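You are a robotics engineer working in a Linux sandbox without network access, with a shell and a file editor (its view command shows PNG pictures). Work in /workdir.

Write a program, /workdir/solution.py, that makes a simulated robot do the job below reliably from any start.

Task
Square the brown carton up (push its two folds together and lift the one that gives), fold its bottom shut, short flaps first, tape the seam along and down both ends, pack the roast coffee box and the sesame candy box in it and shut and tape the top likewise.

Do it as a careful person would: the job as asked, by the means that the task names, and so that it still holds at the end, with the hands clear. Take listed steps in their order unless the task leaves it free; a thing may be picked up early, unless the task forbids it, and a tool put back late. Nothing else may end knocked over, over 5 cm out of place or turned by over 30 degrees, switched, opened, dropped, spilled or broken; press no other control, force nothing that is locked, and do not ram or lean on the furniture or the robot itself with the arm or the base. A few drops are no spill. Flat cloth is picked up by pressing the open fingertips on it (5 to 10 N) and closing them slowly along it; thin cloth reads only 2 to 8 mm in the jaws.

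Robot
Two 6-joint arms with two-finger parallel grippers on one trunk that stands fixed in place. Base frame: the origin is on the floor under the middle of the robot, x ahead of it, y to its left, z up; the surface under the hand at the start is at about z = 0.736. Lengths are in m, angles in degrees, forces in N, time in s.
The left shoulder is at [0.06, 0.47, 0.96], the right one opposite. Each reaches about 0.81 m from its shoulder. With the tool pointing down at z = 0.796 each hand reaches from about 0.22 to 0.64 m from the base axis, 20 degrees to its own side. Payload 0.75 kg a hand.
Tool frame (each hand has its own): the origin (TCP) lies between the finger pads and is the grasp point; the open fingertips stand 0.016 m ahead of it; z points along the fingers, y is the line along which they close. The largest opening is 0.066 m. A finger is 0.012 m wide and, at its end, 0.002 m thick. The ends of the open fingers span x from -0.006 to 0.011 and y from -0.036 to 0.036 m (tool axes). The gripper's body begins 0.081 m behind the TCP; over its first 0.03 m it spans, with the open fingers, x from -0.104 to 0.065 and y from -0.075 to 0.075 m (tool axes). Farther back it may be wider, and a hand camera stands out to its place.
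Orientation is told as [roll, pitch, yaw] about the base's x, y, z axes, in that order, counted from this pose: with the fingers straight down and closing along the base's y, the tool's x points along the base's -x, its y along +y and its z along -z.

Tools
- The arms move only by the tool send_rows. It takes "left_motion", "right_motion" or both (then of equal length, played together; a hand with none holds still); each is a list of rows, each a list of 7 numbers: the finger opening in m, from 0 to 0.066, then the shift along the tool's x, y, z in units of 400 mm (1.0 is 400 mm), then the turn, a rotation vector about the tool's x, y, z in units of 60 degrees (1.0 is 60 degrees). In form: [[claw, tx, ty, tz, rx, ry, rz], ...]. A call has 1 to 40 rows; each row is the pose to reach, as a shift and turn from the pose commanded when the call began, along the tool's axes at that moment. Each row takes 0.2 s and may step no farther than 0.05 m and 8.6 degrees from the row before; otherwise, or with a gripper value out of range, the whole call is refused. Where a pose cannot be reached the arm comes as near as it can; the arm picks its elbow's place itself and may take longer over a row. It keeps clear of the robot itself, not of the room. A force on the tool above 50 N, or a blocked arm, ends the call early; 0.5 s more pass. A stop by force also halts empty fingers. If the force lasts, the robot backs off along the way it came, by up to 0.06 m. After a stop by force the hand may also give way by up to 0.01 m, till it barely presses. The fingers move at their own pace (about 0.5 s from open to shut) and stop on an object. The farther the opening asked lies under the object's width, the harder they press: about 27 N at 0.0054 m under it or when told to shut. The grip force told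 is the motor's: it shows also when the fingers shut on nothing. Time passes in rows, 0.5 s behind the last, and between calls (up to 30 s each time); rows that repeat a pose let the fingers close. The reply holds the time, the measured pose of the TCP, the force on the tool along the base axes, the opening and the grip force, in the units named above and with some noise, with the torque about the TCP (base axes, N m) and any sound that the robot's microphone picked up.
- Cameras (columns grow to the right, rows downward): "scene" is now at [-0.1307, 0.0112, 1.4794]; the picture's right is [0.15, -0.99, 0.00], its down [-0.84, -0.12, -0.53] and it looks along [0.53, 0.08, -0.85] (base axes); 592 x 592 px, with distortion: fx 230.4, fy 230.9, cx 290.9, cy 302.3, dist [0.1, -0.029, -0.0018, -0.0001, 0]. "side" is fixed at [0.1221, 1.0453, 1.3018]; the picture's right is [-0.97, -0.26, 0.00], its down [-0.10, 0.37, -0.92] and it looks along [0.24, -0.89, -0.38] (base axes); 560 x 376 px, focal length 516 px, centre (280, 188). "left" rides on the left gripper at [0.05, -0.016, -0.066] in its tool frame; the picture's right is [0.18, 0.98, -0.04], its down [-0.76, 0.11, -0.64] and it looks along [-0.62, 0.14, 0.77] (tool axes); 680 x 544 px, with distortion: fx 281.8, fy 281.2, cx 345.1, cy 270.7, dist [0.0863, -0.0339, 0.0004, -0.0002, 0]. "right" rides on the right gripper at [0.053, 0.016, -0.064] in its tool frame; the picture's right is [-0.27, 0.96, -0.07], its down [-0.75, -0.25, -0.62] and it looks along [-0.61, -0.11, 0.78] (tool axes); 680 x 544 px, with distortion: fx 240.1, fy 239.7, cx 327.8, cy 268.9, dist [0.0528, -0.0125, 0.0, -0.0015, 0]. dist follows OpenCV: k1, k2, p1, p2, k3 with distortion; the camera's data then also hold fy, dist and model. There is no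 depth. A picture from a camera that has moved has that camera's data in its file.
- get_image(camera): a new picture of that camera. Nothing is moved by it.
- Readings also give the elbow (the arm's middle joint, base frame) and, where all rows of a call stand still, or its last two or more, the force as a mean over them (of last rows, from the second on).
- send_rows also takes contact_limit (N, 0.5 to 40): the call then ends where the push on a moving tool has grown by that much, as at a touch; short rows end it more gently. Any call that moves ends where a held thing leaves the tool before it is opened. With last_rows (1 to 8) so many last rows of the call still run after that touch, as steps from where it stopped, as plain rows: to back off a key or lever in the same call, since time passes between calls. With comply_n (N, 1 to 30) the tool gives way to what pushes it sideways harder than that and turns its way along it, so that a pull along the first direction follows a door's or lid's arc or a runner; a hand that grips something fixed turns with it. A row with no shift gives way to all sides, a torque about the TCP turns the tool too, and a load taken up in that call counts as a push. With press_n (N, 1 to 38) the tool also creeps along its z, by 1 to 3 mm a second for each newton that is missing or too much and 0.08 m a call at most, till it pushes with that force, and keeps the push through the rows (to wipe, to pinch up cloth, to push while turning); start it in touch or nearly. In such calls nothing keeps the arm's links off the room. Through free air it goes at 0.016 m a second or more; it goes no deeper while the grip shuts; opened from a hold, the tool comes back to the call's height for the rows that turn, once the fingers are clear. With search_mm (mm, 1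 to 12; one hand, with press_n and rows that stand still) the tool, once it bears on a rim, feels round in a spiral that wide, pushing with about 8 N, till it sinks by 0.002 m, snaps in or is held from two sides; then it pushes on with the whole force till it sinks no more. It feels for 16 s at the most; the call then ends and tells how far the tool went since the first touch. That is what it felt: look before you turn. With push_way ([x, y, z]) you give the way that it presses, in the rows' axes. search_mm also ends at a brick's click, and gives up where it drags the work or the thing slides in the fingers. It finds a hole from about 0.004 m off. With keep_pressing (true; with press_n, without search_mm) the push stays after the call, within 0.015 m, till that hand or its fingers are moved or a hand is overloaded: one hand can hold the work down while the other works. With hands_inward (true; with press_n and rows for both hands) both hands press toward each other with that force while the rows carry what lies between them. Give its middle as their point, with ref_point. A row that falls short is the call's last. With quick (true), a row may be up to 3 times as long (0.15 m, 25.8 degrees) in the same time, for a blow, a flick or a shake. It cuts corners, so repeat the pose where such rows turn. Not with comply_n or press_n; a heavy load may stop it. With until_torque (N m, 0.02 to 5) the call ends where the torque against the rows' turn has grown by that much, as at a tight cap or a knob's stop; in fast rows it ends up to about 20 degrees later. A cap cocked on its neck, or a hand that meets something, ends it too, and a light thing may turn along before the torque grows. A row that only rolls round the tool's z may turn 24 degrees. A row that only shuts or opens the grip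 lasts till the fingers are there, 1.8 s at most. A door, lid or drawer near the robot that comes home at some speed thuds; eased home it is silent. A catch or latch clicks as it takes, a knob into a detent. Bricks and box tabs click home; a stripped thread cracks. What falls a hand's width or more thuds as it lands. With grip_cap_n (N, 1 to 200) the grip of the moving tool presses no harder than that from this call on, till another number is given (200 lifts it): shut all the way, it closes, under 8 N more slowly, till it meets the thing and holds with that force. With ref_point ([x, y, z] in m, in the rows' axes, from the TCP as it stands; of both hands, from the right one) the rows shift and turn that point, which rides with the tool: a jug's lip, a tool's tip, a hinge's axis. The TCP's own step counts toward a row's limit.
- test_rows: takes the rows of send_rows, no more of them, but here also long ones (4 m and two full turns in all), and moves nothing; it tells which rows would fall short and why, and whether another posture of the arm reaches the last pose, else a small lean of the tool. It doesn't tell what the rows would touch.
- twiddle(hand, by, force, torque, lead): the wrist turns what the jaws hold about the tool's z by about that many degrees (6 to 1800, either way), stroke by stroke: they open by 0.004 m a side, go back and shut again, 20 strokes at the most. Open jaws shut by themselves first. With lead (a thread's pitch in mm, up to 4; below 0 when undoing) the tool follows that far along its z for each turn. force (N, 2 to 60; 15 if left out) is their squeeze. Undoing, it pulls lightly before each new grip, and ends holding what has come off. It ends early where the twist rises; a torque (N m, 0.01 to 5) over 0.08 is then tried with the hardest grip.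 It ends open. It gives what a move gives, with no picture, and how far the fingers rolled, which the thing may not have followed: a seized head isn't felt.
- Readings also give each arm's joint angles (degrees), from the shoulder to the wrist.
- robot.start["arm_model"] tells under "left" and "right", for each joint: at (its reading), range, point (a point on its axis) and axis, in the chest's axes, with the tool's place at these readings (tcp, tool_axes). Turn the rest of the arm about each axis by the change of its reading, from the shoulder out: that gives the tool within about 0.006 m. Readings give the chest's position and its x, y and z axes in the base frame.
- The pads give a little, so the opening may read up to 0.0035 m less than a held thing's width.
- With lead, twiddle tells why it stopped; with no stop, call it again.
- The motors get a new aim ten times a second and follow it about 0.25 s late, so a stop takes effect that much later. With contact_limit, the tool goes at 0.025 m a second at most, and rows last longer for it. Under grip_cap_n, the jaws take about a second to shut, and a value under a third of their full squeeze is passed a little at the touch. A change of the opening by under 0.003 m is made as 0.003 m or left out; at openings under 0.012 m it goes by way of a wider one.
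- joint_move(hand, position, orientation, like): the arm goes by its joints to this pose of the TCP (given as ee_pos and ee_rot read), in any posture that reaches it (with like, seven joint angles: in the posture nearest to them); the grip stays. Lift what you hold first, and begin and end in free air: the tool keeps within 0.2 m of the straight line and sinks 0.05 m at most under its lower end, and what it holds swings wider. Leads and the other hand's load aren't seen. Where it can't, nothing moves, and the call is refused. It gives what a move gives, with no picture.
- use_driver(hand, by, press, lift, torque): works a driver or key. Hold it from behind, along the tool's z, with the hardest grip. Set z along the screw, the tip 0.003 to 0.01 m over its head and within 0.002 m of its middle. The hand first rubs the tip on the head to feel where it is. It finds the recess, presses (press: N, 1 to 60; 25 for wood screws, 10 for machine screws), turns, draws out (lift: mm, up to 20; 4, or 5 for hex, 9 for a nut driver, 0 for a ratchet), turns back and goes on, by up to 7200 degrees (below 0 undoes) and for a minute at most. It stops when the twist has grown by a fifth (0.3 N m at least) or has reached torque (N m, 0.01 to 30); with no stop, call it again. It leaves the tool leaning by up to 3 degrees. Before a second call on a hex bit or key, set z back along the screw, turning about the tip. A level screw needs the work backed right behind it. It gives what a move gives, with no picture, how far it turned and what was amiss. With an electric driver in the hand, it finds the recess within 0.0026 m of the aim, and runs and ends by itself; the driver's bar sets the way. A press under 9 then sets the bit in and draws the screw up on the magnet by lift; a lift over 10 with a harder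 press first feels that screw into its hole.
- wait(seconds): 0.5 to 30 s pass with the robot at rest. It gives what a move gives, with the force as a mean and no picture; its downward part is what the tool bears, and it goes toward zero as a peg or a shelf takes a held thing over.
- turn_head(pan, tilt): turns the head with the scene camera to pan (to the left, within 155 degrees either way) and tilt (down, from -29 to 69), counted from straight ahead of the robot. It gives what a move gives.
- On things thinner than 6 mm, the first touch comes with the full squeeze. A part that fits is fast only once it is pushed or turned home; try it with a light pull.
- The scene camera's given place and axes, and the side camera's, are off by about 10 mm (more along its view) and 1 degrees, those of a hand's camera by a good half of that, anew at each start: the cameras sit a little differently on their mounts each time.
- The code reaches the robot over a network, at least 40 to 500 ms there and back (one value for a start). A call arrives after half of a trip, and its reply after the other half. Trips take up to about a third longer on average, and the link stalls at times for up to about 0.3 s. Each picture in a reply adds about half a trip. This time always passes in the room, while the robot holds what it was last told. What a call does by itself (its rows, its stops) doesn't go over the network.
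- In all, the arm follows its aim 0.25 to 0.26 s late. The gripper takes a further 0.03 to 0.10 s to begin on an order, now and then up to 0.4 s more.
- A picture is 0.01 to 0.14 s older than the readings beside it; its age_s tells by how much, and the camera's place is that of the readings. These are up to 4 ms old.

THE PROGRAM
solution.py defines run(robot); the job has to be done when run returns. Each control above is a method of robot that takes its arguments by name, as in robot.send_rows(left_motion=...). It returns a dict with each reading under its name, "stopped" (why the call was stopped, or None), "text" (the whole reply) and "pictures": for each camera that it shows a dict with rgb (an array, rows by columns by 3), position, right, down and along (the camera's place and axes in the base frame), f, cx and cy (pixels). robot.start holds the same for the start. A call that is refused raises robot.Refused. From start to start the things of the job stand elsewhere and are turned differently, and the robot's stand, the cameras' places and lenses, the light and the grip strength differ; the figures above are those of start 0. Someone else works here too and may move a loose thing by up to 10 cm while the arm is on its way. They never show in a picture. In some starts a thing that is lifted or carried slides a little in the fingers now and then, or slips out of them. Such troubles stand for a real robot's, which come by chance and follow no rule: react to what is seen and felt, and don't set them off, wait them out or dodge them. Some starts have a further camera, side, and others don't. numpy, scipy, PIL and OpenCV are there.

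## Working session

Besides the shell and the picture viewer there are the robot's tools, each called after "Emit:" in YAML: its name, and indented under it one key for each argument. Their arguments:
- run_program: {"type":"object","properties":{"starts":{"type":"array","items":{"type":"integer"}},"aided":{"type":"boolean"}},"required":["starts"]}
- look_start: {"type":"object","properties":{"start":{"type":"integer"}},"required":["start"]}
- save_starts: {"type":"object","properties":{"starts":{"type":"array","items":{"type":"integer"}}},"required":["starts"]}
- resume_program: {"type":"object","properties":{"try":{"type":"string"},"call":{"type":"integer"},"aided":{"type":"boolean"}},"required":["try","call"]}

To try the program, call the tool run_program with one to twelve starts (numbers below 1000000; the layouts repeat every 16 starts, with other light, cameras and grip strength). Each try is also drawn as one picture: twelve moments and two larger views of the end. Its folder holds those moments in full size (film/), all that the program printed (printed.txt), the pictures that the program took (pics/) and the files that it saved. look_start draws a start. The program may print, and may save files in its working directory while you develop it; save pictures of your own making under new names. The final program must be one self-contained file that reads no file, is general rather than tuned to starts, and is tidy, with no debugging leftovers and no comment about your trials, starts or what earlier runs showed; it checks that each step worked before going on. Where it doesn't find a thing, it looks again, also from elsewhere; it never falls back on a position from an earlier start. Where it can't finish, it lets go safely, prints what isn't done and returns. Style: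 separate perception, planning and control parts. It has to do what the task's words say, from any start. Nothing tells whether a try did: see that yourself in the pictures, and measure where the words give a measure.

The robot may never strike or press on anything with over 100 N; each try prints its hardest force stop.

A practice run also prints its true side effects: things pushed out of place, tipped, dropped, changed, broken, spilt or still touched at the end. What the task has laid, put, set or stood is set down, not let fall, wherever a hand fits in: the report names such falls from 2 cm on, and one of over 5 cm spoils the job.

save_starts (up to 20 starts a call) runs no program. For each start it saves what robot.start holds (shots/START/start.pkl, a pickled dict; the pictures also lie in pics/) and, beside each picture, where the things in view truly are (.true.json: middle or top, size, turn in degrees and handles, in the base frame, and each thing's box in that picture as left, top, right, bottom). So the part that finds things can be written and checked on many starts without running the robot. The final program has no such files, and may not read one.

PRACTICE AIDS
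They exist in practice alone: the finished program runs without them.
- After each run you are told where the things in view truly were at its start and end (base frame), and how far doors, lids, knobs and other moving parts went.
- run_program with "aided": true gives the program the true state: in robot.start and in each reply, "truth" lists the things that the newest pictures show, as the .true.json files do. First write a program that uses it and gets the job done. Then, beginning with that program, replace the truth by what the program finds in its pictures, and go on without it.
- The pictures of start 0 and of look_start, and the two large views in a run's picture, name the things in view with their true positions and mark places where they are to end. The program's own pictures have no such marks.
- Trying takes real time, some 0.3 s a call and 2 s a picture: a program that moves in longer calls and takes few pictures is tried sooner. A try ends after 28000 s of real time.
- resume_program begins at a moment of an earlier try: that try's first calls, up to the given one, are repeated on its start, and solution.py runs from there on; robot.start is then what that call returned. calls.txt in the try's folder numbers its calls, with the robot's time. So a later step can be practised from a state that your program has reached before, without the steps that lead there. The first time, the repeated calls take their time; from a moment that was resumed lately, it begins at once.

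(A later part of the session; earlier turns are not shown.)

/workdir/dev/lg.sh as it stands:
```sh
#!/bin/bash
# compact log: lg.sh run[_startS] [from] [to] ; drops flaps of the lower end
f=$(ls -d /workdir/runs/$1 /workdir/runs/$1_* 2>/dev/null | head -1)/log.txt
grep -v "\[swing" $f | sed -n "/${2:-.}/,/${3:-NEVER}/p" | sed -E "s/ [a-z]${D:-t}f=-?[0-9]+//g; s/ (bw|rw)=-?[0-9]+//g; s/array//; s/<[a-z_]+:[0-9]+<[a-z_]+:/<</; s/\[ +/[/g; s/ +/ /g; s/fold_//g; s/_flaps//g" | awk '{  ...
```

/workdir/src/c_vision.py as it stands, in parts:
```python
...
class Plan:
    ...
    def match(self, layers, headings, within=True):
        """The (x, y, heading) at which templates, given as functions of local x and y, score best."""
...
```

Emit:
run_program:
  starts: [4,5,6,8,12,25]
  aided: true

```text
start 4: the program ran to its end; ended at 979 s after 579 calls; force stops 1, the hardest at 54 N; side effects: none; picture: runs/081_start4/film.png
truly, at the start (base frame, m): brown carton middle [0.535, -0.14, 0.744], turned -99.0 degrees; roast coffee box middle [0.572, 0.075, 0.771], turned 53.0 degrees; brown carton inside top [0.491, -0.133, 0.821], turned -99.0 degrees; sesame candy box middle [0.411, 0.188, 0.761], turned -169.0 degrees; brown carton back bottom flap middle [0.424, -0.274, 0.754], turned to 0.0 degrees (shut 90.0, open 0.0); brown carton right bottom flap middle [0.422, -0.309, 0.747], turned to -0.0 degrees (shut 90.0, open 0.0); brown carton back wall middle [0.512, -0.288, 0.754], turned to 178.0 degrees (shut 90.0, open 0.0); brown carton front bottom flap middle [0.447, -0.126, 0.744], turned to 0.0 degrees (shut 90.0, open 0.0); brown carton left bottom flap middle [0.457, -0.092, 0.751], turned to 0.0 degrees (shut 90.0, open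 0.0); red tape gun middle [0.46, -0.447, 0.772], turned -39.0 degrees; brown carton back top flap middle [0.599, -0.302, 0.754], turned to 0.0 degrees (shut 90.0, open 0.0); brown carton left wall middle [0.541, -0.105, 0.751], turned to 2.0 degrees (shut 90.0, open 0.0); brown carton front top flap middle [0.623, -0.154, 0.744], turned to 0.0 degrees (shut 90.0, open 0.0); brown carton left top flap middle [0.625, -0.119, 0.751], turned to 0.0 degrees (shut 90.0, open 0.0); carton leaflet middle [0.778, -0.331, 0.875], turned -100.0 degrees; yellow lantern pane middle [0.598, 0.924, 0.805], turned -96.0 degrees
truly, at the end (base frame, m): brown carton middle [0.374, -0.131, 0.795], turned 164.0 degrees; roast coffee box middle [0.329, -0.039, 0.778], turned 74.0 degrees; brown carton inside top [0.395, -0.057, 0.75], turned 164.0 degrees; sesame candy box middle [0.407, -0.058, 0.767], turned 75.0 degrees; red tape gun middle [0.459, -0.449, 0.772], turned -39.0 degrees
truly, parts that move: brown carton back bottom flap turns from 90 (shut) to 0 (open) degrees: 0 at the start, -27.2 to 90.6 on the way, 90 at the end; brown carton right bottom flap turns from 90 (shut) to 0 (open) degrees: -0 at the start, -0.5 to 105.9 on the way, 89.7 at the end; brown carton back wall turns from 90 (shut) to 0 (open) degrees: 178 at the start, 45 to 178 on the way, 92.3 at the end; brown carton front bottom flap turns from 90 (shut) to 0 (open) degrees: 0 at the start, -81.3 to 90.3 on the way, 90 at the end; brown carton left bottom flap turns from 90 (shut) to 0 (open) degrees: 0 at the start, -5.3 to 108 on the way, 89.7 at the end; brown carton back top flap turns from 90 (shut) to 0 (open) degrees: 0 at the start, -26.3 to 90.5 on the way, 52.9 at the end; brown carton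 left wall turns from 90 (shut) to 0 (open) degrees: 2 at the start, 2 to 135 on the way, 87.7 at the end; brown carton front top flap turns from 90 (shut) to 0 (open) degrees: 0 at the start, -83.7 to 90.3 on the way, 50.1 at the end
cal 61, places 68, room1 88, room 127, open 197, stand 214, square 231, fold 320, tape 382, turn 403, splay 421, 454 roast coffee box [np.float64(0.0), np.float64(0.03)]
coffee 455, 484 sesame candy box [np.float64(0.03), np.float64(0.04)]
candy 485, STOP 564 fold_long_flaps:466<fold:476 stopped in row 4 (left hand): the force on the tool passed its limit at 54 N (the readings are from after the stop); the commanded pose is now the measured one
565 Trying again, because stopped in row 4 (left hand): the force on the tool passed its limit
573 Trying again, because the left hand cannot reach [0.39 0.04 0.9 ]
FAIL fold2 Failure('the left hand cannot reach [0.39 0.04 0.9 ]') 579 [721, 474, 408, 364, 122, 20]

start 5: the program ran to its end; ended at 313 s after 172 calls; force stops 3, the hardest at 65 N; side effects: gift carton left is still touched; picture: runs/081_start5/film.png
truly, at the start (base frame, m): brown carton middle [0.44, -0.086, 0.748], turned -125.0 degrees; roast coffee box middle [0.331, 0.27, 0.776], turned -89.0 degrees; brown carton inside top [0.403, -0.06, 0.824], turned -125.0 degrees; sesame candy box middle [0.546, 0.15, 0.766], turned -33.0 degrees; brown carton back bottom flap middle [0.281, -0.157, 0.757], turned to 0.0 degrees (shut 90.0, open 0.0); brown carton back wall middle [0.354, -0.208, 0.757], turned to 178.0 degrees (shut 90.0, open 0.0); brown carton front bottom flap middle [0.367, -0.035, 0.748], turned to 0.0 degrees (shut 90.0, open 0.0); brown carton right bottom flap middle [0.264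, -0.188, 0.75], turned to -0.0 degrees (shut 90.0, open 0.0); brown carton left bottom flap middle [0.391, -0.008, 0.754], turned to 0.0 degrees (shut 90.0, open 0.0); brown carton left wall middle [0.46, -0.057, 0.754], turned to 2.0 degrees (shut 90.0, open 0.0); brown carton back top flap middle [0.426, -0.259, 0.757], turned to 0.0 degrees (shut 90.0, open 0.0); brown carton front top flap middle [0.513, -0.137, 0.748], turned to 0.0 degrees (shut 90.0, open 0.0); brown carton left top flap middle [0.53, -0.106, 0.754], turned to 0.0 degrees (shut 90.0, open 0.0); red tape gun middle [0.414, -0.434, 0.775], turned -5.0 degrees
truly, at the end (base frame, m): brown carton middle [0.439, -0.088, 0.751], turned -125.0 degrees; roast coffee box middle [0.56, 0.409, 0.776], turned -7.0 degrees; brown carton inside top [0.401, -0.064, 0.827], turned -125.0 degrees; sesame candy box middle [0.36, 0.439, 0.766], turned -7.0 degrees; brown carton left wall middle [0.459, -0.059, 0.758], turned to 2.0 degrees (shut 90.0, open 0.0); brown carton right wall middle [0.334, -0.24, 0.748], turned to 2.0 degrees (shut 90.0, open 0.0); brown carton left bottom flap middle [0.389, -0.01, 0.758], turned to 0.0 degrees (shut 90.0, open 0.0); brown carton right top flap middle [0.404, -0.288, 0.748], turned to 0.0 degrees (shut 90.0, open 0.0); brown carton back wall middle [0.354, -0.211, 0.756], turned to 178.0 degrees (shut 90.0, open 0.0); brown carton right bottom flap middle [0.264, -0.191, 0.748], turned to -0.0 degrees (shut 90.0, open 0.0); brown carton left top flap middle [0.529, -0.107, 0.758], turned to 0.0 degrees (shut 90.0, open 0.0); brown carton front bottom flap middle [0.366, -0.037, 0.751], turned to -0.0 degrees (shut 90.0, open 0.0); brown carton back top flap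 middle [0.427, -0.261, 0.756], turned to 0.0 degrees (shut 90.0, open 0.0); brown carton back bottom flap middle [0.281, -0.161, 0.756], turned to 0.0 degrees (shut 90.0, open 0.0); brown carton front top flap middle [0.512, -0.138, 0.751], turned to 0.0 degrees (shut 90.0, open 0.0); red tape gun middle [0.434, -0.433, 0.775], turned -5.0 degrees
truly, parts that move: brown carton back bottom flap turns from 90 (shut) to 0 (open) degrees: 0 at the start, 0 to 0 on the way, 0 at the end; brown carton back wall turns from 90 (shut) to 0 (open) degrees: 178 at the start, 178 to 178 on the way, 178 at the end; brown carton front bottom flap turns from 90 (shut) to 0 (open) degrees: 0 at the start, 0 to 0 on the way, -0 at the end; brown carton right bottom flap turns from 90 (shut) to 0 (open) degrees: -0 at the start, -0 to -0 on the way, -0 at the end; brown carton left bottom flap turns from 90 (shut) to 0 (open) degrees: 0 at the start, 0 to 0 on the way, 0 at the end; brown carton left wall turns from 90 (shut) to 0 (open) degrees: 2 at the start, 2 to 2 on the way, 2 at the end; brown carton back top flap turns from 90 (shut) to 0 (open) degrees: 0 at the start, 0 to 0 on the way, 0 at the end; brown carton front top flap turns from 90 (shut) to 0 (open) degrees: 0 at the start, 0 to 0 on the way, 0 at the end
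cal 60, places 80, room1 100, room 120, STOP 131 slide_flat:271<lay_out:282<open_up:288 stopped in row 3 (right hand): the force on the tool passed its limit at 65 N (the readings are from after the stop); the commanded pose is now the measured one
132 Trying again, because stopped in row 3 (right hand): the force on the tool passed its limi
STOP 151 slide_flat:271<lay_out:282<open_up:288 stopped in row 3 (right hand): the force on the tool passed its limit at 63 N (the readings are from after the stop); the commanded pose is now the measured one
152 Trying again, because stopped in row 3 (right hand): the force on the tool passed its limi
STOP 171 slide_flat:271<lay_out:282<open_up:288 stopped in row 3 (right hand): the force on the tool passed its limit at 58 N (the readings are from after the stop); the commanded pose is now the measured one
FAIL open Stopped('stopped in row 3 (right hand): the force on the tool passed its limit at 58 N (the readings are from after the stop); the commanded pose is now the measured one') 172 [721, 288, 282, 271]

start 6: the program ran to its end; ended at 221 s after 134 calls; force stops 0; side effects: parcel coffee broken; picture: runs/081_start6/film.png
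truly, at the start (base frame, m): brown carton middle [0.5, -0.165, 0.733], turned -107.0 degrees; roast coffee box middle [0.357, 0.103, 0.76], turned 47.0 degrees; brown carton inside top [0.457, -0.152, 0.81], turned -107.0 degrees; sesame candy box middle [0.501, 0.174, 0.751], turned -91.0 degrees; brown carton back bottom flap middle [0.371, -0.282, 0.742], turned to 0.0 degrees (shut 90.0, open 0.0); brown carton right bottom flap middle [0.364, -0.317, 0.735], turned to -0.0 degrees (shut 90.0, open 0.0); brown carton back wall middle [0.456, -0.309, 0.742], turned to 178.0 degrees (shut 90.0, open 0.0); brown carton front bottom flap middle [0.415, -0.139, 0.733], turned to 0.0 degrees (shut 90.0, open 0.0); brown carton left bottom flap middle [0.429, -0.107, 0.739], turned to 0.0 degrees (shut 90.0, open 0.0); brown carton left wall middle [0.51, -0.132, 0.739], turned to 2.0 degrees (shut 90.0, open 0.0); brown carton back top flap middle [0.541, -0.335, 0.742], turned to 0.0 degrees (shut 90.0, open 0.0); brown carton front top flap middle [0.585, -0.191, 0.733], turned to 0.0 degrees (shut 90.0, open 0.0); brown carton left top flap middle [0.591, -0.157, 0.739], turned to 0.0 degrees (shut 90.0, open 0.0); red tape gun middle [0.518, -0.534, 0.76], turned -2.0 degrees
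truly, at the end (base frame, m): brown carton middle [0.5, -0.165, 0.733], turned -107.0 degrees; roast coffee box middle [0.35, 0.405, 0.76], turned 167.0 degrees; brown carton inside top [0.457, -0.152, 0.81], turned -107.0 degrees; sesame candy box middle [0.501, 0.174, 0.751], turned -91.0 degrees; red tape gun middle [0.518, -0.534, 0.76], turned -2.0 degrees; brown carton right wall middle [0.445, -0.342, 0.735], turned to 2.0 degrees (shut 90.0, open 0.0)
truly, parts that move: brown carton back bottom flap turns from 90 (shut) to 0 (open) degrees: 0 at the start, 0 to 0 on the way, 0 at the end; brown carton right bottom flap turns from 90 (shut) to 0 (open) degrees: -0 at the start, -0 to -0 on the way, -0 at the end; brown carton back wall turns from 90 (shut) to 0 (open) degrees: 178 at the start, 178 to 178 on the way, 178 at the end; brown carton front bottom flap turns from 90 (shut) to 0 (open) degrees: 0 at the start, 0 to 0 on the way, 0 at the end; brown carton left bottom flap turns from 90 (shut) to 0 (open) degrees: 0 at the start, 0 to 0 on the way, 0 at the end; brown carton left wall turns from 90 (shut) to 0 (open) degrees: 2 at the start, 2 to 2 on the way, 2 at the end; brown carton back top flap turns from 90 (shut) to 0 (open) degrees: 0 at the start, 0 to 0 on the way, 0 at the end; brown carton front top flap turns from 90 (shut) to 0 (open) degrees: 0 at the start, 0 to 0 on the way, 0 at the end
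cal 60, places 77, room1 97, 100 Trying again, because the right hand cannot take the sesame candy box
117 Trying again, because the right hand cannot take the sesame candy box
FAIL room Failure('the right hand cannot take the sesame candy box') 134 [721, 180, 238, 192, 20]

start 8: the program ran to its end; ended at 1047 s after 648 calls; force stops 2, the hardest at 90 N; side effects: none; picture: runs/081_start8/film.png
truly, at the start (base frame, m): brown carton middle [0.355, -0.161, 0.733], turned -106.0 degrees; roast coffee box middle [0.484, 0.013, 0.759], turned -1.0 degrees; brown carton inside top [0.312, -0.149, 0.809], turned -106.0 degrees; sesame candy box middle [0.359, 0.098, 0.75], turned 5.0 degrees; brown carton back wall middle [0.313, -0.305, 0.742], turned to 178.0 degrees (shut 90.0, open 0.0); brown carton back top flap middle [0.399, -0.329, 0.742], turned to 0.0 degrees (shut 90.0, open 0.0); brown carton back bottom flap middle [0.228, -0.281, 0.742], turned to 0.0 degrees (shut 90.0, open 0.0); brown carton front top flap middle [0.44, -0.185, 0.733], turned to 0.0 degrees (shut 90.0, open 0.0); brown carton left wall middle [0.364, -0.127, 0.739], turned to 2.0 degrees (shut 90.0, open 0.0); brown carton left top flap middle [0.446, -0.15, 0.739], turned to 0.0 degrees (shut 90.0, open 0.0); brown carton front bottom flap middle [0.269, -0.136, 0.733], turned to 0.0 degrees (shut 90.0, open 0.0); brown carton left bottom flap middle [0.283, -0.104, 0.739], turned to 0.0 degrees (shut 90.0, open 0.0); red tape gun middle [0.355, -0.547, 0.76], turned 5.0 degrees; carton leaflet middle [0.701, -0.285, 0.864], turned -92.0 degrees
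truly, at the end (base frame, m): brown carton middle [0.361, -0.138, 0.783], turned 150.0 degrees; roast coffee box middle [0.338, -0.034, 0.766], turned -119.0 degrees; brown carton inside top [0.399, -0.072, 0.739], turned 150.0 degrees; sesame candy box middle [0.408, -0.071, 0.755], turned -122.0 degrees; red tape gun middle [0.356, -0.549, 0.76], turned 6.0 degrees
truly, parts that move: brown carton back wall turns from 90 (shut) to 0 (open) degrees: 178 at the start, 45 to 178 on the way, 92.6 at the end; brown carton back top flap turns from 90 (shut) to 0 (open) degrees: 0 at the start, -26.8 to 90.5 on the way, 90.3 at the end; brown carton back bottom flap turns from 90 (shut) to 0 (open) degrees: 0 at the start, -25.2 to 90.8 on the way, 90 at the end; brown carton front top flap turns from 90 (shut) to 0 (open) degrees: 0 at the start, -82.8 to 90.3 on the way, 90.3 at the end; brown carton left wall turns from 90 (shut) to 0 (open) degrees: 2 at the start, 2 to 135 on the way, 87.4 at the end; brown carton left top flap turns from 90 (shut) to 0 (open) degrees: 0 at the start, -0.2 to 104.5 on the way, 90 at the end; brown carton front bottom flap turns from 90 (shut) to 0 (open) degrees: 0 at the start, -83.2 to 90.3 on the way, 90 at the end; brown carton left bottom flap turns from 90 (shut) to 0 (open) degrees: 0 at the start, -5.3 to 114.5 on the way, 89.7 at the end
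cal 60, places 80, room1 100, room 120, STOP 131 slide_flat:271<lay_out:282<open_up:288 stopped in row 6 (right hand): the force on the tool passed its limit at 90 N (the readings are from after the stop); the commanded pose is now the measured one
132 Trying again, because stopped in row 6 (right hand): the force on the tool passed its limi
STOP 151 slide_flat:271<lay_out:282<open_up:288 stopped in row 9 (right hand): the force on the tool passed its limit at 78 N (the readings are from after the stop); the commanded pose is now the measured one
152 Trying again, because stopped in row 9 (right hand): the force on the tool passed its limi
open 200, stand 217, square 234, fold 323, tape 383, turn 404, splay 422, 451 roast coffee box [np.float64(0.0), np.float64(0.02)]
coffee 452, 481 sesame candy box [np.float64(0.05), np.float64(0.02)]
candy 482, fold2 568, tape2 628, park 648,

start 12: the program ran to its end; ended at 432 s after 265 calls; force stops 0; side effects: gift carton is still touched; picture: runs/081_start12/film.png
truly, at the start (base frame, m): roast coffee box middle [0.406, 0.014, 0.776], turned 104.0 degrees; brown carton inside top [0.577, -0.158, 0.824], turned 177.0 degrees; sesame candy box middle [0.517, 0.035, 0.766], turned 172.0 degrees; yellow lantern pane middle [0.485, 0.833, 0.806], turned -89.0 degrees; brown carton back top flap middle [0.421, -0.285, 0.756], turned to 0.0 degrees (shut 90.0, open 0.0); red lantern pane middle [0.542, 0.834, 0.806], turned -89.0 degrees; brown carton back wall middle [0.425, -0.196, 0.756], turned to 178.0 degrees (shut 90.0, open 0.0); green lantern pane middle [0.596, 0.835, 0.806], turned -89.0 degrees; brown carton front top flap middle [0.571, -0.291, 0.747], turned to 0.0 degrees (shut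 90.0, open 0.0); red lantern pane middle [0.48, 0.933, 0.806], turned -89.0 degrees; brown carton left top flap middle [0.606, -0.289, 0.754], turned to 0.0 degrees (shut 90.0, open 0.0); pine pane holder middle [0.54, 0.884, 0.758], turned -89.0 degrees; green lantern pane middle [0.537, 0.934, 0.806], turned -89.0 degrees; brown carton back bottom flap middle [0.429, -0.107, 0.756], turned to 0.0 degrees (shut 90.0, open 0.0); brown carton right bottom flap middle [0.394, -0.109, 0.75], turned to -0.0 degrees (shut 90.0, open 0.0); brown carton left wall middle [0.61, -0.204, 0.754], turned to 2.0 degrees (shut 90.0, open 0.0)
truly, at the end (base frame, m): brown carton middle [0.4, 0.041, 0.747], turned -99.0 degrees; roast coffee box middle [0.615, 0.325, 0.776], turned 166.0 degrees; brown carton inside top [0.356, 0.048, 0.824], turned -99.0 degrees; sesame candy box middle [0.349, 0.343, 0.766], turned 157.0 degrees; brown carton left wall middle [0.405, 0.076, 0.754], turned to 2.0 degrees (shut 90.0, open 0.0); brown carton left top flap middle [0.489, 0.063, 0.754], turned to 0.1 degrees (shut 90.0, open 0.0); brown carton right wall middle [0.371, -0.142, 0.75], turned to 2.0 degrees (shut 90.0, open 0.0); brown carton left bottom flap middle [0.321, 0.088, 0.753], turned to 0.3 degrees (shut 90.0, open 0.0); brown carton back wall middle [0.377, -0.107, 0.756], turned to 178.0 degrees (shut 90.0, open 0.0); brown carton front top flap middle [0.487, 0.027, 0.747], turned to 0.2 degrees (shut 90.0, open 0.0); brown carton right bottom flap middle [0.288, -0.129, 0.75], turned to 0.3 degrees (shut 90.0, open 0.0); brown carton front bottom flap middle [0.312, 0.054, 0.747], turned to 0.1 degrees (shut 90.0, open 0.0); brown carton back top flap middle [0.465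, -0.121, 0.756], turned to 0.4 degrees (shut 90.0, open 0.0); brown carton back bottom flap middle [0.289, -0.094, 0.756], turned to 0.0 degrees (shut 90.0, open 0.0); red tape gun middle [0.458, -0.61, 0.774], turned -33.0 degrees
truly, parts that move: brown carton back top flap turns from 90 (shut) to 0 (open) degrees: 0 at the start, -0.7 to 0.5 on the way, 0.4 at the end; brown carton back wall turns from 90 (shut) to 0 (open) degrees: 178 at the start, 177.8 to 178 on the way, 178 at the end; brown carton front top flap turns from 90 (shut) to 0 (open) degrees: 0 at the start, 0 to 0.2 on the way, 0.2 at the end; brown carton left top flap turns from 90 (shut) to 0 (open) degrees: 0 at the start, 0 to 0.4 on the way, 0.1 at the end; brown carton back bottom flap turns from 90 (shut) to 0 (open) degrees: 0 at the start, -0.3 to 0.5 on the way, 0 at the end; brown carton right bottom flap turns from 90 (shut) to 0 (open) degrees: -0 at the start, -0.1 to 0.3 on the way, 0.3 at the end; brown carton left wall turns from 90 (shut) to 0 (open) degrees: 2 at the start, 2 to 2.2 on the way, 2 at the end; brown carton front bottom flap turns from 90 (shut) to 0 (open) degrees: 0 at the start, -0.1 to 0.3 on the way, 0.1 at the end
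cal 60, places 67, room1 87, room 107, STOP 178 open_up:309 stopped in row 2 (left hand): the arm was blocked; the commanded pose is now the measured one
179 Trying again, because stopped in row 2 (left hand): the arm was blocked; the commanded pos
STOP 221 open_up:309 stopped in row 2 (left hand): the arm was blocked; the commanded pose is now the measured one
222 Trying again, because stopped in row 2 (left hand): the arm was blocked; the commanded pos
STOP 264 open_up:309 stopped in row 2 (left hand): the arm was blocked (hand on something outside); the commanded pose is now the measured one
FAIL open Stopped('stopped in row 2 (left hand): the arm was blocked (hand on something outside); the commanded pose is now the measured one') 265 [721, 309]

start 25: the program ran to its end; ended at 400 s after 232 calls; force stops 1, the hardest at 55 N; side effects: parcel coffee broken; parcel candy broken; gift carton is still touched; gift carton right is still touched; picture: runs/081_start25/film.png
truly, at the start (base frame, m): brown carton middle [0.375, -0.104, 0.739], turned -29.0 degrees; roast coffee box middle [0.578, 0.057, 0.766], turned 120.0 degrees; brown carton inside top [0.353, -0.143, 0.816], turned -29.0 degrees; sesame candy box middle [0.268, 0.178, 0.757], turned -150.0 degrees; brown carton left bottom flap middle [0.303, -0.161, 0.746], turned to 0.0 degrees (shut 90.0, open 0.0); brown carton front bottom flap middle [0.332, -0.182, 0.739], turned to 0.0 degrees (shut 90.0, open 0.0); brown carton back bottom flap middle [0.464, -0.254, 0.749], turned to 0.0 degrees (shut 90.0, open 0.0); brown carton left wall middle [0.344, -0.087, 0.746], turned to 2.0 degrees (shut 90.0, open 0.0); brown carton back wall middle [0.506, -0.176,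 0.749], turned to 178.0 degrees (shut 90.0, open 0.0); yellow lantern pane middle [0.363, 0.955, 0.797], turned -88.0 degrees; brown carton right bottom flap middle [0.496, -0.267, 0.742], turned to -0.0 degrees (shut 90.0, open 0.0); red lantern pane middle [0.419, 0.957, 0.797], turned -88.0 degrees; brown carton left top flap middle [0.385, -0.012, 0.746], turned to 0.0 degrees (shut 90.0, open 0.0); green lantern pane middle [0.475, 0.959, 0.797], turned -88.0 degrees; brown carton front top flap middle [0.418, -0.026, 0.739], turned to 0.0 degrees (shut 90.0, open 0.0); brown carton back top flap middle [0.549, -0.098, 0.749], turned to 0.0 degrees (shut 90.0, open 0.0)
truly, at the end (base frame, m): brown carton middle [0.407, 0.054, 0.762], turned -100.0 degrees; roast coffee box middle [0.347, 0.375, 0.766], turned 162.0 degrees; brown carton inside top [0.366, 0.077, 0.837], turned -100.0 degrees; sesame candy box middle [0.482, 0.477, 0.757], turned 1.0 degrees; brown carton left wall middle [0.414, 0.089, 0.761], turned to 2.0 degrees (shut 90.0, open 0.0); brown carton right wall middle [0.376, -0.125, 0.802], turned to 2.0 degrees (shut 90.0, open 0.0); brown carton left top flap middle [0.497, 0.074, 0.761], turned to 0.1 degrees (shut 90.0, open 0.0); brown carton left bottom flap middle [0.33, 0.103, 0.761], turned to -0.0 degrees (shut 90.0, open 0.0); brown carton back wall middle [0.383, -0.089, 0.801], turned to 178.0 degrees (shut 90.0, open 0.0); brown carton right bottom flap middle [0.293, -0.11, 0.802], turned to 0.1 degrees (shut 90.0, open 0.0); brown carton front top flap middle [0.495, 0.038, 0.762], turned to 0.2 degrees (shut 90.0, open 0.0); brown carton front bottom flap middle [0.32, 0.069, 0.762], turned to 0.3 degrees (shut 90.0,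 open 0.0); brown carton back top flap middle [0.47, -0.104, 0.801], turned to 0.3 degrees (shut 90.0, open 0.0); brown carton back bottom flap middle [0.295, -0.074, 0.801], turned to 0.3 degrees (shut 90.0, open 0.0); red tape gun middle [0.465, -0.517, 0.767], turned 56.0 degrees; carton leaflet middle [0.756, -0.084, 0.87], turned -85.0 degrees
truly, parts that move: brown carton left bottom flap turns from 90 (shut) to 0 (open) degrees: 0 at the start, 0 to 0 on the way, -0 at the end; brown carton front bottom flap turns from 90 (shut) to 0 (open) degrees: 0 at the start, 0 to 0.3 on the way, 0.3 at the end; brown carton back bottom flap turns from 90 (shut) to 0 (open) degrees: 0 at the start, 0 to 0.3 on the way, 0.3 at the end; brown carton left wall turns from 90 (shut) to 0 (open) degrees: 2 at the start, 2 to 2 on the way, 2 at the end; brown carton back wall turns from 90 (shut) to 0 (open) degrees: 178 at the start, 178 to 178 on the way, 178 at the end; brown carton right bottom flap turns from 90 (shut) to 0 (open) degrees: -0 at the start, -0 to 0.1 on the way, 0.1 at the end; brown carton left top flap turns from 90 (shut) to 0 (open) degrees: 0 at the start, 0 to 0.1 on the way, 0.1 at the end; brown carton front top flap turns from 90 (shut) to 0 (open) degrees: 0 at the start, 0 to 0.2 on the way, 0.2 at the end
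cal 60, places 67, room1 87, room 107, STOP 144 slide_flat:271<lay_out:282<open_up:288 stopped in row 7 (left hand): the force on the tool passed its limit at 55 N (the readings are from after the stop); the commanded pose is now the measured one
145 Trying again, because stopped in row 7 (left hand): the force on the tool passed its limit
STOP 188 open_up:309 stopped in row 1 (left hand): the arm was blocked; the commanded pose is now the measured one
189 Trying again, because stopped in row 1 (left hand): the arm was blocked; the commanded pos
FAIL open Failure('the carton did not give') 232 [721, 312, 20]
```

```bash
cd /workdir && cat dev/lc.sh; W=200 dev/lc.sh 081_start5 120 133; echo; W=200 dev/lc.sh 081_start8 124 132;  W=200 dev/lc.sh 081_start8 165 178
```

```text
#!/bin/bash
/workdir/dev/lg.sh "$@" | sed -E 's/\[([a-z_]+:[0-9]+)[^]]*\]/\1/; s/ g0.0//g; s/ [0-9]+s / /' | cut -c1-${W:-170}

 1 calibrate:143 l [359 550 1120] lag[0 0 1] F[5 1 2] g66.1
 3 calibrate:143 r [360 -550 1120] lag[0 0 0] F[5 0 2] g66.1
59 see_flat calibrate:162 [0.436 -0.09 0.746] -124.4 err [-4 -4 0] 0.6 sup [0.99, 0.94] 0.2s
align [-2.436 -0.136 -1.831] 0.11
done cal: call 60 t=111
== places
64 see_gun free_gun:511 [0.416 -0.434 0.744] -5 err [4 0 0] handle [3 0 0] sup [0.93] 0.3s
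68 see_gun grip_gun:486 [0.413 -0.434 0.744] -5 err [1 1 0] handle [1 1 0] sup [0.84] 0.4s
 69 grip_gun:488 r [354 -445 827] lag[2 -1 0] F[0 0 2] g50.0
 70 grip_gun:489 r [354 -445 784] lag[2 -1 0] F[2 0 2] g50.0
 71 grip_gun:489 r [354 -445 772] lag[1 -1 0] F[0 1 2] g50.0
 72 grip_gun:490 r [354 -445 771] lag[2 -1 1] F[1 1 2] g21.8
 73 slide_gun:506 r [372 -445 771] lag[2 -1 2] F[-6 0 2] g21.8
 74 slide_gun:506 r [373 -446 771] lag[1 0 2] F[-3 -1 -2] g21.8
 75 release_gun:498 r [374 -445 771] lag[1 0 2] F[-2 1 1] g21.8
 76 release_gun:499 r [374 -446 771] lag[0 0 2] F[-2 0 -1] g49.7
 77 release_gun:500 r [376 -446 854] lag[-2 0 -1] F[0 0 -3] g49.7
done room: call 120 t=202
== open
122 see_flat lay_out:280 [0.438 -0.086 0.744] -124.9 err [0 0 0] -0.0 sup [0.99, 0.95] 0.2s
126 see_flat slide_flat:263 [0.438 -0.086 0.744] -124.9 err [0 0 0] -0.0 sup [0.96, 0.91] 0.2s
 127 slide_flat:265 l [508 21 784] lag[2 1 2] F[0 -1 2] | r [279 -317 787] lag[0 0 -1] F[1 0 2]
 128 slide_flat:266 l [512 21 763] lag[-3 1 -5] F[-8 7 6] | r [280 -317 762] lag[0 0 -4] F[-10 -9 24]
 129 slide_flat:269 l [507 11 768] lag[-4 1 -5] F[0 1 -5] | r [280 -317 762] lag[6 9 0] F[-14 -16 15]
 130 slide_flat:271 l [494 -3 773] lag[10 17 -10] F[4 -4 -3] | r [280 -317 762] lag[5 8 0] F[-12 -17 15]
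STOP 131 slide_flat:271<<288 stopped in row 3 (right hand): the force on the tool passed its limit at 65 N (the readings are from after the stop); the commanded pose is now the measured one
 q [40.2, 57.5, 0.0, 57.5, 30.7, 46.4, -8.9] [13.1, 18.9, 0.0, 145.0, -107.9, -32.9, -23.0]
 132 slide_flat:271 l [492 5 775] lag[0 1 0] F[-7 7 2] | r [282 -315 763] lag[0 0 0] F[2 0 0]
132 Trying again, because stopped in row 3 (right hand): the force on the tool passed its limi
 133 clear_hand:702 l [491 3 771] lag[1 2 4] F[-6 6 1]


 308 long:461 r [379 -124 968] lag[0 -1 -1] F[-4 -5 1]
 309 long:461 r [389 -106 962] lag[-1 -1 -1] F[-5 -7 0]
 310 long:461 r [394 -96 953] lag[0 0 -4] F[-7 -7 2]
 311 long:461 r [398 -88 937] lag[-1 -2 -3] F[-5 -6 5]
 312 long:461 r [395 -91 925] lag[0 -5 -4] F[3 5 7]
 313 long:463 r [394 -94 921] lag[0 -2 1] F[4 6 9]
 314 long:464 l [326 -3 927] lag[6 5 -1] F[-3 1 1]
 315 long:465 l [334 -1 939] lag[8 6 -1] F[-4 0 -2]
 316 long:466 l [346 -22 937] lag[-3 -6 1] F[-4 10 2] g65.9
 317 long:467 l [345 -24 928] lag[-2 -5 -2] F[-2 3 9] g65.9
 318 long:468 l [345 -24 929] lag[-2 -5 -3] F[0 4 27] g65.9 | r [400 -97 925] lag[-5 2 -3] F[0 -1 -3]
 319 long:469 r [373 -168 1015] lag[-1 1 1] F[4 2 0]
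322 see_carton long:471 [0.408 -0.07 0.856] h-30.9 tilt0 c88 [90 90 90 90] err [2 0 1][4 1 1][4 -1 1][3 -1 1] | bbf=90 fbf=90 lbf=90 lw=87 rbf=90 sup [0.77] 0.1s
done fold: call 323 t=522
== tape
325 see_gun take_gun:518 [0.433 -0.547 0.728] 5 err [1 1 0] handle [0 0 0] sup [0.89] 0.3s
329 see_gun grip_gun:486 [0.435 -0.548 0.728] 5 err [2 0 0] handle [2 0 0] sup [0.9] 0.4s
 330 grip_gun:488 r [393 -569 805] lag[0 1 1] F[-1 0 2] g50.0
 331 grip_gun:489 r [382 -568 758] lag[3 -1 1] F[-2 1 2] g50.0
 332 grip_gun:489 r [392 -569 751] lag[1 0 0] F[-2 0 3] g50.0
 333 grip_gun:490 r [392 -569 751] lag[0 1 -1] F[-3 0 2] g21.9
 334 take_gun:522 r [390 -565 809] lag[3 -3 1] F[1 -1 -9] g21.9 nose[408 -352 -89]
339 see_held_gun take_gun:526 in hand [-2 -2 8] [-0.7 2.9 0.9] err [4 1 -4] handle [8 5 -3] sup [0.78] 0.2s
 340 lay_strip:558 r [520 -227 1069] lag[0 -2 5] F[0 0 -2] g21.9 nose[143 -81 -25]
 341 lay_strip:558 r [557 -157 1052] lag[0 -1 -1] F[-7 -4 -5] g21.9 nose[141 1 -42]
 342 roll:553 r [545 -151 1047] lag[1 0 3] F[8 3 -4] g21.9 nose[125 -2 -46]
 heard 343 rip
 343 roll:553 r [542 -149 1049] lag[4 -1 1] F[12 0 -4] g21.9 nose[119 -1 -43]
 heard 344 rip
 344 roll:553 r [526 -138 1079] lag[3 -3 5] F[6 -3 -8] g21.9 nose[119 0 -16]
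 345 roll:553 r [523 -135 1095] lag[1 -3 -3] F[5 -3 -5] g21.9 nose[118 4 -1]
 heard 346 rip
 346 roll:553 r [519 -131 1105] lag[5 -8 -10] F[3 -4 -5] g21.9 nose[112 7 9]
 347 roll:553 r [516 -128 1108] lag[8 -11 -10] F[2 -2 -4] g21.9 nose[107 8 12]
 348 roll:553 r [499 -115 1110] lag[14 -16 -12] F[6 3 3] g21.9 nose[83 12 14]
 heard 349 rip
 349 roll:553 r [490 -110 1108] lag[12 -14 0] F[6 3 0] g21.9 nose[72 7 13]
 heard 350 rip
 350 roll:553 r [471 -103 1109] lag[4 -5 -2] F[5 2 6] g21.9 nose[53 3 14]
 heard 351 rip
 351 roll:553 r [438 -84 1109] lag[2 -3 -2] F[5 1 8] g21.9 nose[16 3 14]
 352 lay_strip:575 l [342 -32 931] lag[0 3 -5] F[0 0 -2] g65.9
 353 lay_strip:576 l [342 -33 958] lag[1 4 -2] F[0 0 -2] g65.9
 354 lay_strip:577 l [425 1 944] lag[-3 1 0] F[-6 3 0]
 355 lay_strip:578 l [423 2 925] lag[0 0 -1] F[-2 3 7]
 356 lay_strip:579 l [423 2 925] lag[0 0 -1] F[-2 2 23]
 heard 357 rip, rip, rip
 357 roll:553 r [342 -30 1102] lag[-1 1 0] F[2 -1 3] g21.9 nose[-28 -2 12]
 heard 358 rip
 358 roll:553 r [247 29 1074] lag[0 0 1] F[0 -6 -1] g21.9 nose[-82 0 10]
 heard 359 rip, rip
 359 roll:553 r [199 57 1045] lag[-1 0 1] F[1 -6 0] g21.9 nose[-106 0 9]
 360 roll:553 r [194 61 1039] lag[-2 0 -6] F[0 -2 6] g21.9 nose[-108 2 8]
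 361 roll:553 r [192 62 1040] lag[-3 0 -7] F[1 -5 4] g21.9 nose[-110 3 8]
 362 roll:553 r [190 64 1041] lag[-3 0 -7] F[3 -6 5] g21.9 nose[-113 2 9]
 363 roll:553 r [186 66 1041] lag[-2 -1 -7] F[1 -5 4] g21.9 nose[-118 3 9]
 364 roll:553 r [177 68 1024] lag[5 -1 9] F[1 -7 -4] g21.9 nose[-132 -4 -13]
 586 roll:553 r [540 -153 975] lag[1 0 0] F[8 2 -5] g21.9 nose[124 0 -43]
 heard 587 rip
 587 roll:553 r [539 -152 975] lag[3 -1 0] F[9 -2 -7] g21.9 nose[120 0 -43]
 heard 588 rip
 588 roll:553 r [522 -140 1008] lag[3 -3 1] F[12 1 -7] g21.9 nose[120 0 -13]
 589 roll:553 r [521 -137 1019] lag[1 -4 -2] F[6 -2 -7] g21.9 nose[119 4 -2]
 heard 590 rip
 590 roll:553 r [518 -133 1026] lag[3 -8 -7] F[6 -2 -6] g21.9 nose[115 8 6]
 591 roll:553 r [518 -133 1031] lag[4 -8 -8] F[5 -2 -5] g21.9 nose[113 8 11]
 592 roll:553 r [504 -118 1033] lag[18 -22 -8] F[1 0 -5] g21.9 nose[88 13 13]
 heard 593 rip
 593 roll:553 r [496 -118 1034] lag[13 -15 -9] F[6 3 1] g21.9 nose[83 11 14]
 594 roll:553 r [486 -115 1033] lag[12 -12 0] F[6 2 0] g21.9 nose[73 5 13]
 heard 595 rip
 595 roll:553 r [467 -108 1034] lag[4 -3 -1] F[5 2 3] g21.9 nose[54 1 14]
 heard 596 rip
 596 roll:553 r [435 -88 1033] lag[1 -2 -1] F[5 1 7] g21.9 nose[18 3 13]
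 597 lay_strip:575 l [340 -38 858] lag[-1 4 -7] F[0 1 -2] g65.7
 598 lay_strip:576 l [340 -37 883] lag[-1 3 -2] F[0 -1 -3] g65.7
 599 lay_strip:577 l [420 -3 869] lag[-2 2 0] F[-5 4 1]
 600 lay_strip:578 l [419 -2 851] lag[-1 1 -2] F[-2 3 6]
 601 lay_strip:579 l [419 -2 851] lag[-1 1 -2] F[1 -2 21]
 heard 602 rip, rip, rip
 602 roll:553 r [339 -34 1026] lag[-2 2 1] F[0 -2 4] g21.9 nose[-26 -1 12]
 heard 603 rip, rip
 603 roll:553 r [244 24 1000] lag[-2 0 -1] F[0 -7 1] g21.9 nose[-80 1 12]
 heard 604 rip
 604 roll:553 r [195 54 971] lag[-2 -1 0] F[2 -6 2] g21.9 nose[-105 1 11]
 605 roll:553 r [189 59 966] lag[-1 -3 -7] F[0 -4 6] g21.9 nose[-110 5 9]
 606 roll:553 r [188 60 966] lag[-3 -2 -8] F[1 -6 6] g21.9 nose[-111 5 9]
 607 roll:553 r [188 60 966] lag[-5 -1 -8] F[3 -5 6] g21.9 nose[-112 6 9]
 608 roll:553 r [186 62 965] lag[-5 -1 -7] F[2 -6 5] g21.9 nose[-115 5 8]
 609 roll:553 r [174 63 950] lag[4 0 9] F[0 -7 -3] g21.9 nose[-130 -4 -12]
 heard 610 rip
 610 roll:553 r [175 66 938] lag[0 -2 -1] F[-4 2 -1] g21.9 nose[-127 3 -21]
 611 roll:553 r [176 65 925] lag[-2 -1 1] F[-7 3 0] g21.9 nose[-124 1 -33]
 heard 612 rip
 612 roll:553 r [202 46 951] lag[0 1 1] F[-4 10 -6] g21.9 nose[-125 -2 -35]
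 heard 613 snap
 613 roll:553 r [214 40 959] lag[1 1 2] F[-4 7 -6] g21.9 nose[-125 -1 -36]
 614 lay_strip:596 r [165 20 1035] lag[0 3 1] F[0 1 -8] g21.9 nose[-159 -44 39]
 615 lay_strip:597 l [421 -3 852] lag[-3 2 -3] F[1 1 -4]
 616 lay_strip:598 l [411 67 921] lag[-1 1 0] F[4 -3 -2]
 619 return_gun:541 r [392 -575 772] lag[-1 0 1] F[-2 1 0] g21.9 nose[414 -352 -58]
 620 return_gun:541 r [392 -575 759] lag[-1 0 -1] F[-3 1 0] g21.9 nose[414 -352 -70]
 621 release_gun:498 r [393 -576 759] lag[-1 0 -1] F[-2 1 1] g21.9
 622 release_gun:499 r [394 -577 760] lag[-2 2 -2] F[1 0 0] g50.0
 623 release_gun:500 r [393 -575 839] lag[-2 0 -1] F[0 1 -3] g50.0
625 see_carton check_seal:617 [0.404 -0.075 0.781] h-30.3 tilt0 c93 [90 90 90 90] err [1 -2 1][1 -1 1][2 -2 0][2 -1 0] | bbf=90 fbf=90 lbf=90 lw=87 sup [0.96] 0.1s
done tape2: call 628 t=1016
== park
630 see_gun tidy_up:694 [0.433 -0.556 0.728] 8 err [0 1 0] handle [0 0 0] sup [0.89] 0.3s
634 see_gun grip_gun:486 [0.434 -0.557 0.728] 8 err [0 0 0] handle [1 0 0] sup [0.86] 0.4s
 635 grip_gun:488 r [380 -581 811] lag[1 0 0] F[1 0 2] g50.0
 636 grip_gun:489 r [378 -580 768] lag[2 -1 1] F[-1 0 3] g50.0
 637 grip_gun:489 r [379 -580 755] lag[1 -1 1] F[-1 1 1] g50.0
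 638 grip_gun:490 r [379 -580 755] lag[1 -1 1] F[-1 1 4] g21.7
 639 slide_gun:506 r [308 -575 755] lag[0 0 2] F[4 0 -6] g21.7
 640 slide_gun:506 r [306 -576 756] lag[3 0 2] F[4 -1 -9] g21.7
 641 release_gun:498 r [305 -575 756] lag[3 0 2] F[4 -1 -8] g21.7
 642 release_gun:499 r [306 -575 756] lag[2 -1 2] F[2 -1 -1] g49.8
 643 release_gun:500 r [310 -578 838] lag[-2 2 0] F[-1 0 -3] g49.8
647 see_gun tidy_up:697 [0.359 -0.552 0.728] 6 err [0 0 0] handle [-1 -1 0] sup [0.88] 0.4s
done park: call 648 t=1047

 614 lay_strip:596 r [165 20 1035] lag[0 3 1] F[0 1 -8] g21.9 nose[-159 -44 39]
 615 lay_strip:597 l [421 -3 852] lag[-3 2 -3] F[1 1 -4]
 616 lay_strip:598 l [411 67 921] lag[-1 1 0] F[4 -3 -2]
 619 return_gun:541 r [392 -575 772] lag[-1 0 1] F[-2 1 0] g21.9 nose[414 -352 -58]
 620 return_gun:541 r [392 -575 759] lag[-1 0 -1] F[-3 1 0] g21.9 nose[414 -352 -70]
 621 release_gun:498 r [393 -576 759] lag[-1 0 -1] F[-2 1 1] g21.9
 622 release_gun:499 r [394 -577 760] lag[-2 2 -2] F[1 0 0] g50.0
 623 release_gun:500 r [393 -575 839] lag[-2 0 -1] F[0 1 -3] g50.0
625 see_carton check_seal:617 [0.404 -0.075 0.781] h-30.3 tilt0 c93 [90 90 90 90] err [1 -2 1][1 -1 1][2 -2 0][2 -1 0] | bbf=90 fbf=90 lbf=90 lw=87 sup [0.96] 0.1s
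done tape2: call 628 t=1016
== park
630 see_gun tidy_up:694 [0.433 -0.556 0.728] 8 err [0 1 0] handle [0 0 0] sup [0.89] 0.3s
634 see_gun grip_gun:486 [0.434 -0.557 0.728] 8 err [0 0 0] handle [1 0 0] sup [0.86] 0.4s
 635 grip_gun:488 r [380 -581 811] lag[1 0 0] F[1 0 2] g50.0
 636 grip_gun:489 r [378 -580 768] lag[2 -1 1] F[-1 0 3] g50.0
 637 grip_gun:489 r [379 -580 755] lag[1 -1 1] F[-1 1 1] g50.0
 638 grip_gun:490 r [379 -580 755] lag[1 -1 1] F[-1 1 4] g21.7
 639 slide_gun:506 r [308 -575 755] lag[0 0 2] F[4 0 -6] g21.7
 640 slide_gun:506 r [306 -576 756] lag[3 0 2] F[4 -1 -9] g21.7
 641 release_gun:498 r [305 -575 756] lag[3 0 2] F[4 -1 -8] g21.7
 642 release_gun:499 r [306 -575 756] lag[2 -1 2] F[2 -1 -1] g49.8
 643 release_gun:500 r [310 -578 838] lag[-2 2 0] F[-1 0 -3] g49.8
647 see_gun tidy_up:697 [0.359 -0.552 0.728] 6 err [0 0 0] handle [-1 -1 0] sup [0.88] 0.4s
done park: call 648 t=1047
```

View /workdir/runs/081_start5/film.png

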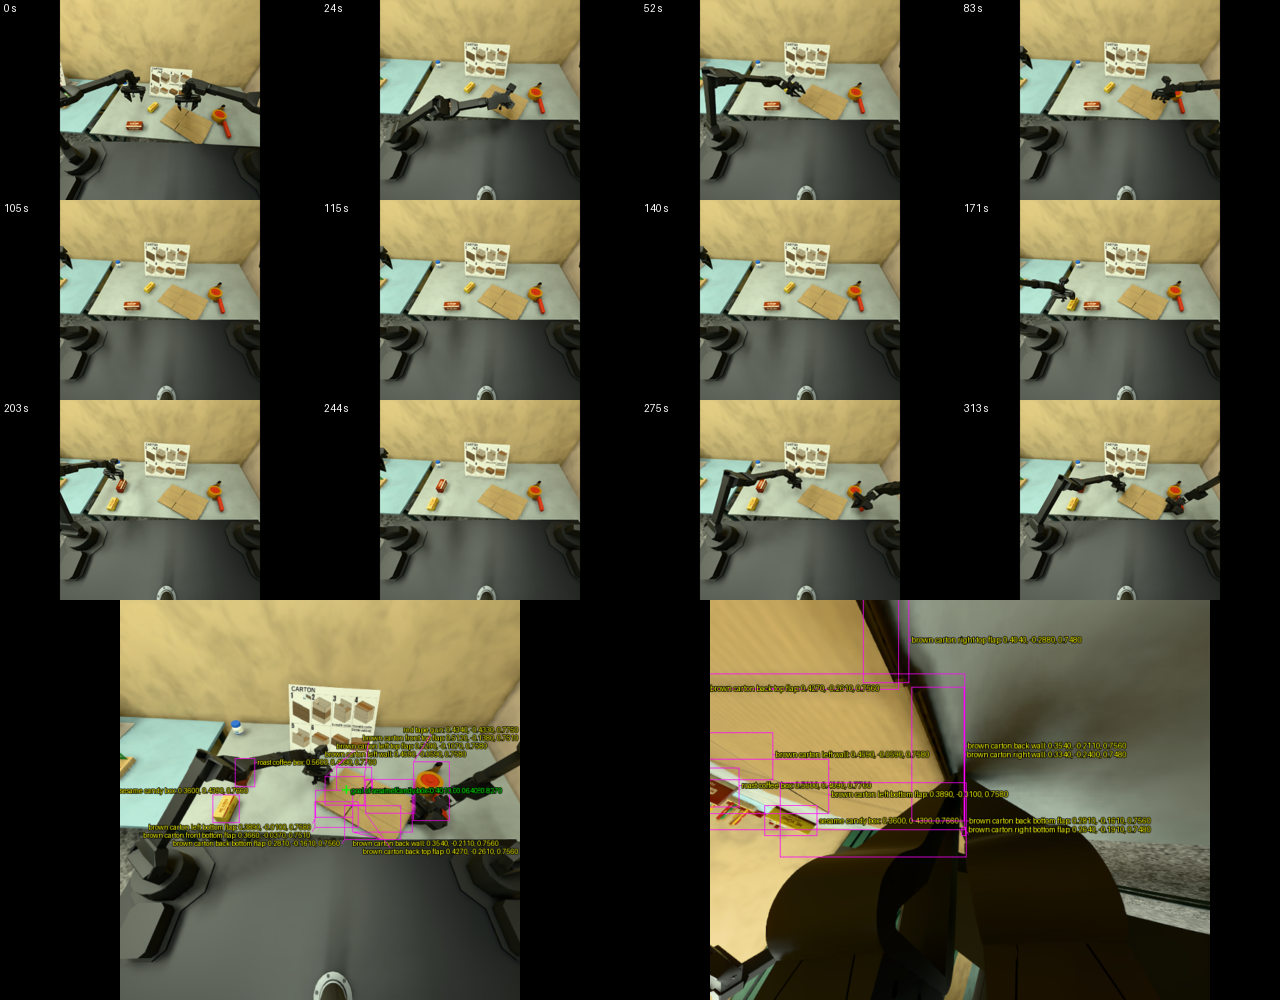

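```bash
cd /workdir && cat > dev/lc.sh <<'EOF'
#!/bin/bash
# usage: lc.sh RUN fromcall tocall
python3 - "$@" <<'PY'
import sys,re,os
run,a,b=sys.argv[1],int(sys.argv[2]),int(sys.argv[3]); n=0
for l in open(f'/workdir/runs/{run}/log.txt'):
    m=re.match(r'\s*(?:STOP |heard )?(\d+) ',l)
    if m: n=int(m[1])
    if a<=n<=b:
        l=re.sub(r'\[([a-z_]+:[0-9]+)[^]]*\]',r'\1',l); l=re.sub(r' g0\.0| \d+s(?= )|fold_|_flaps','',l); l=re.sub(r'\[ +','[',re.sub(r' +',' ',l)).strip()
        if not l.startswith('heard') or 'snap' in l or 'crack' in l: print(l[:int(os.environ.get('W',170))])
PY
EOF
grep -n -A32 "def slide_flat" src_074/h_job.py | tail -18
```

```text
(no output)
```

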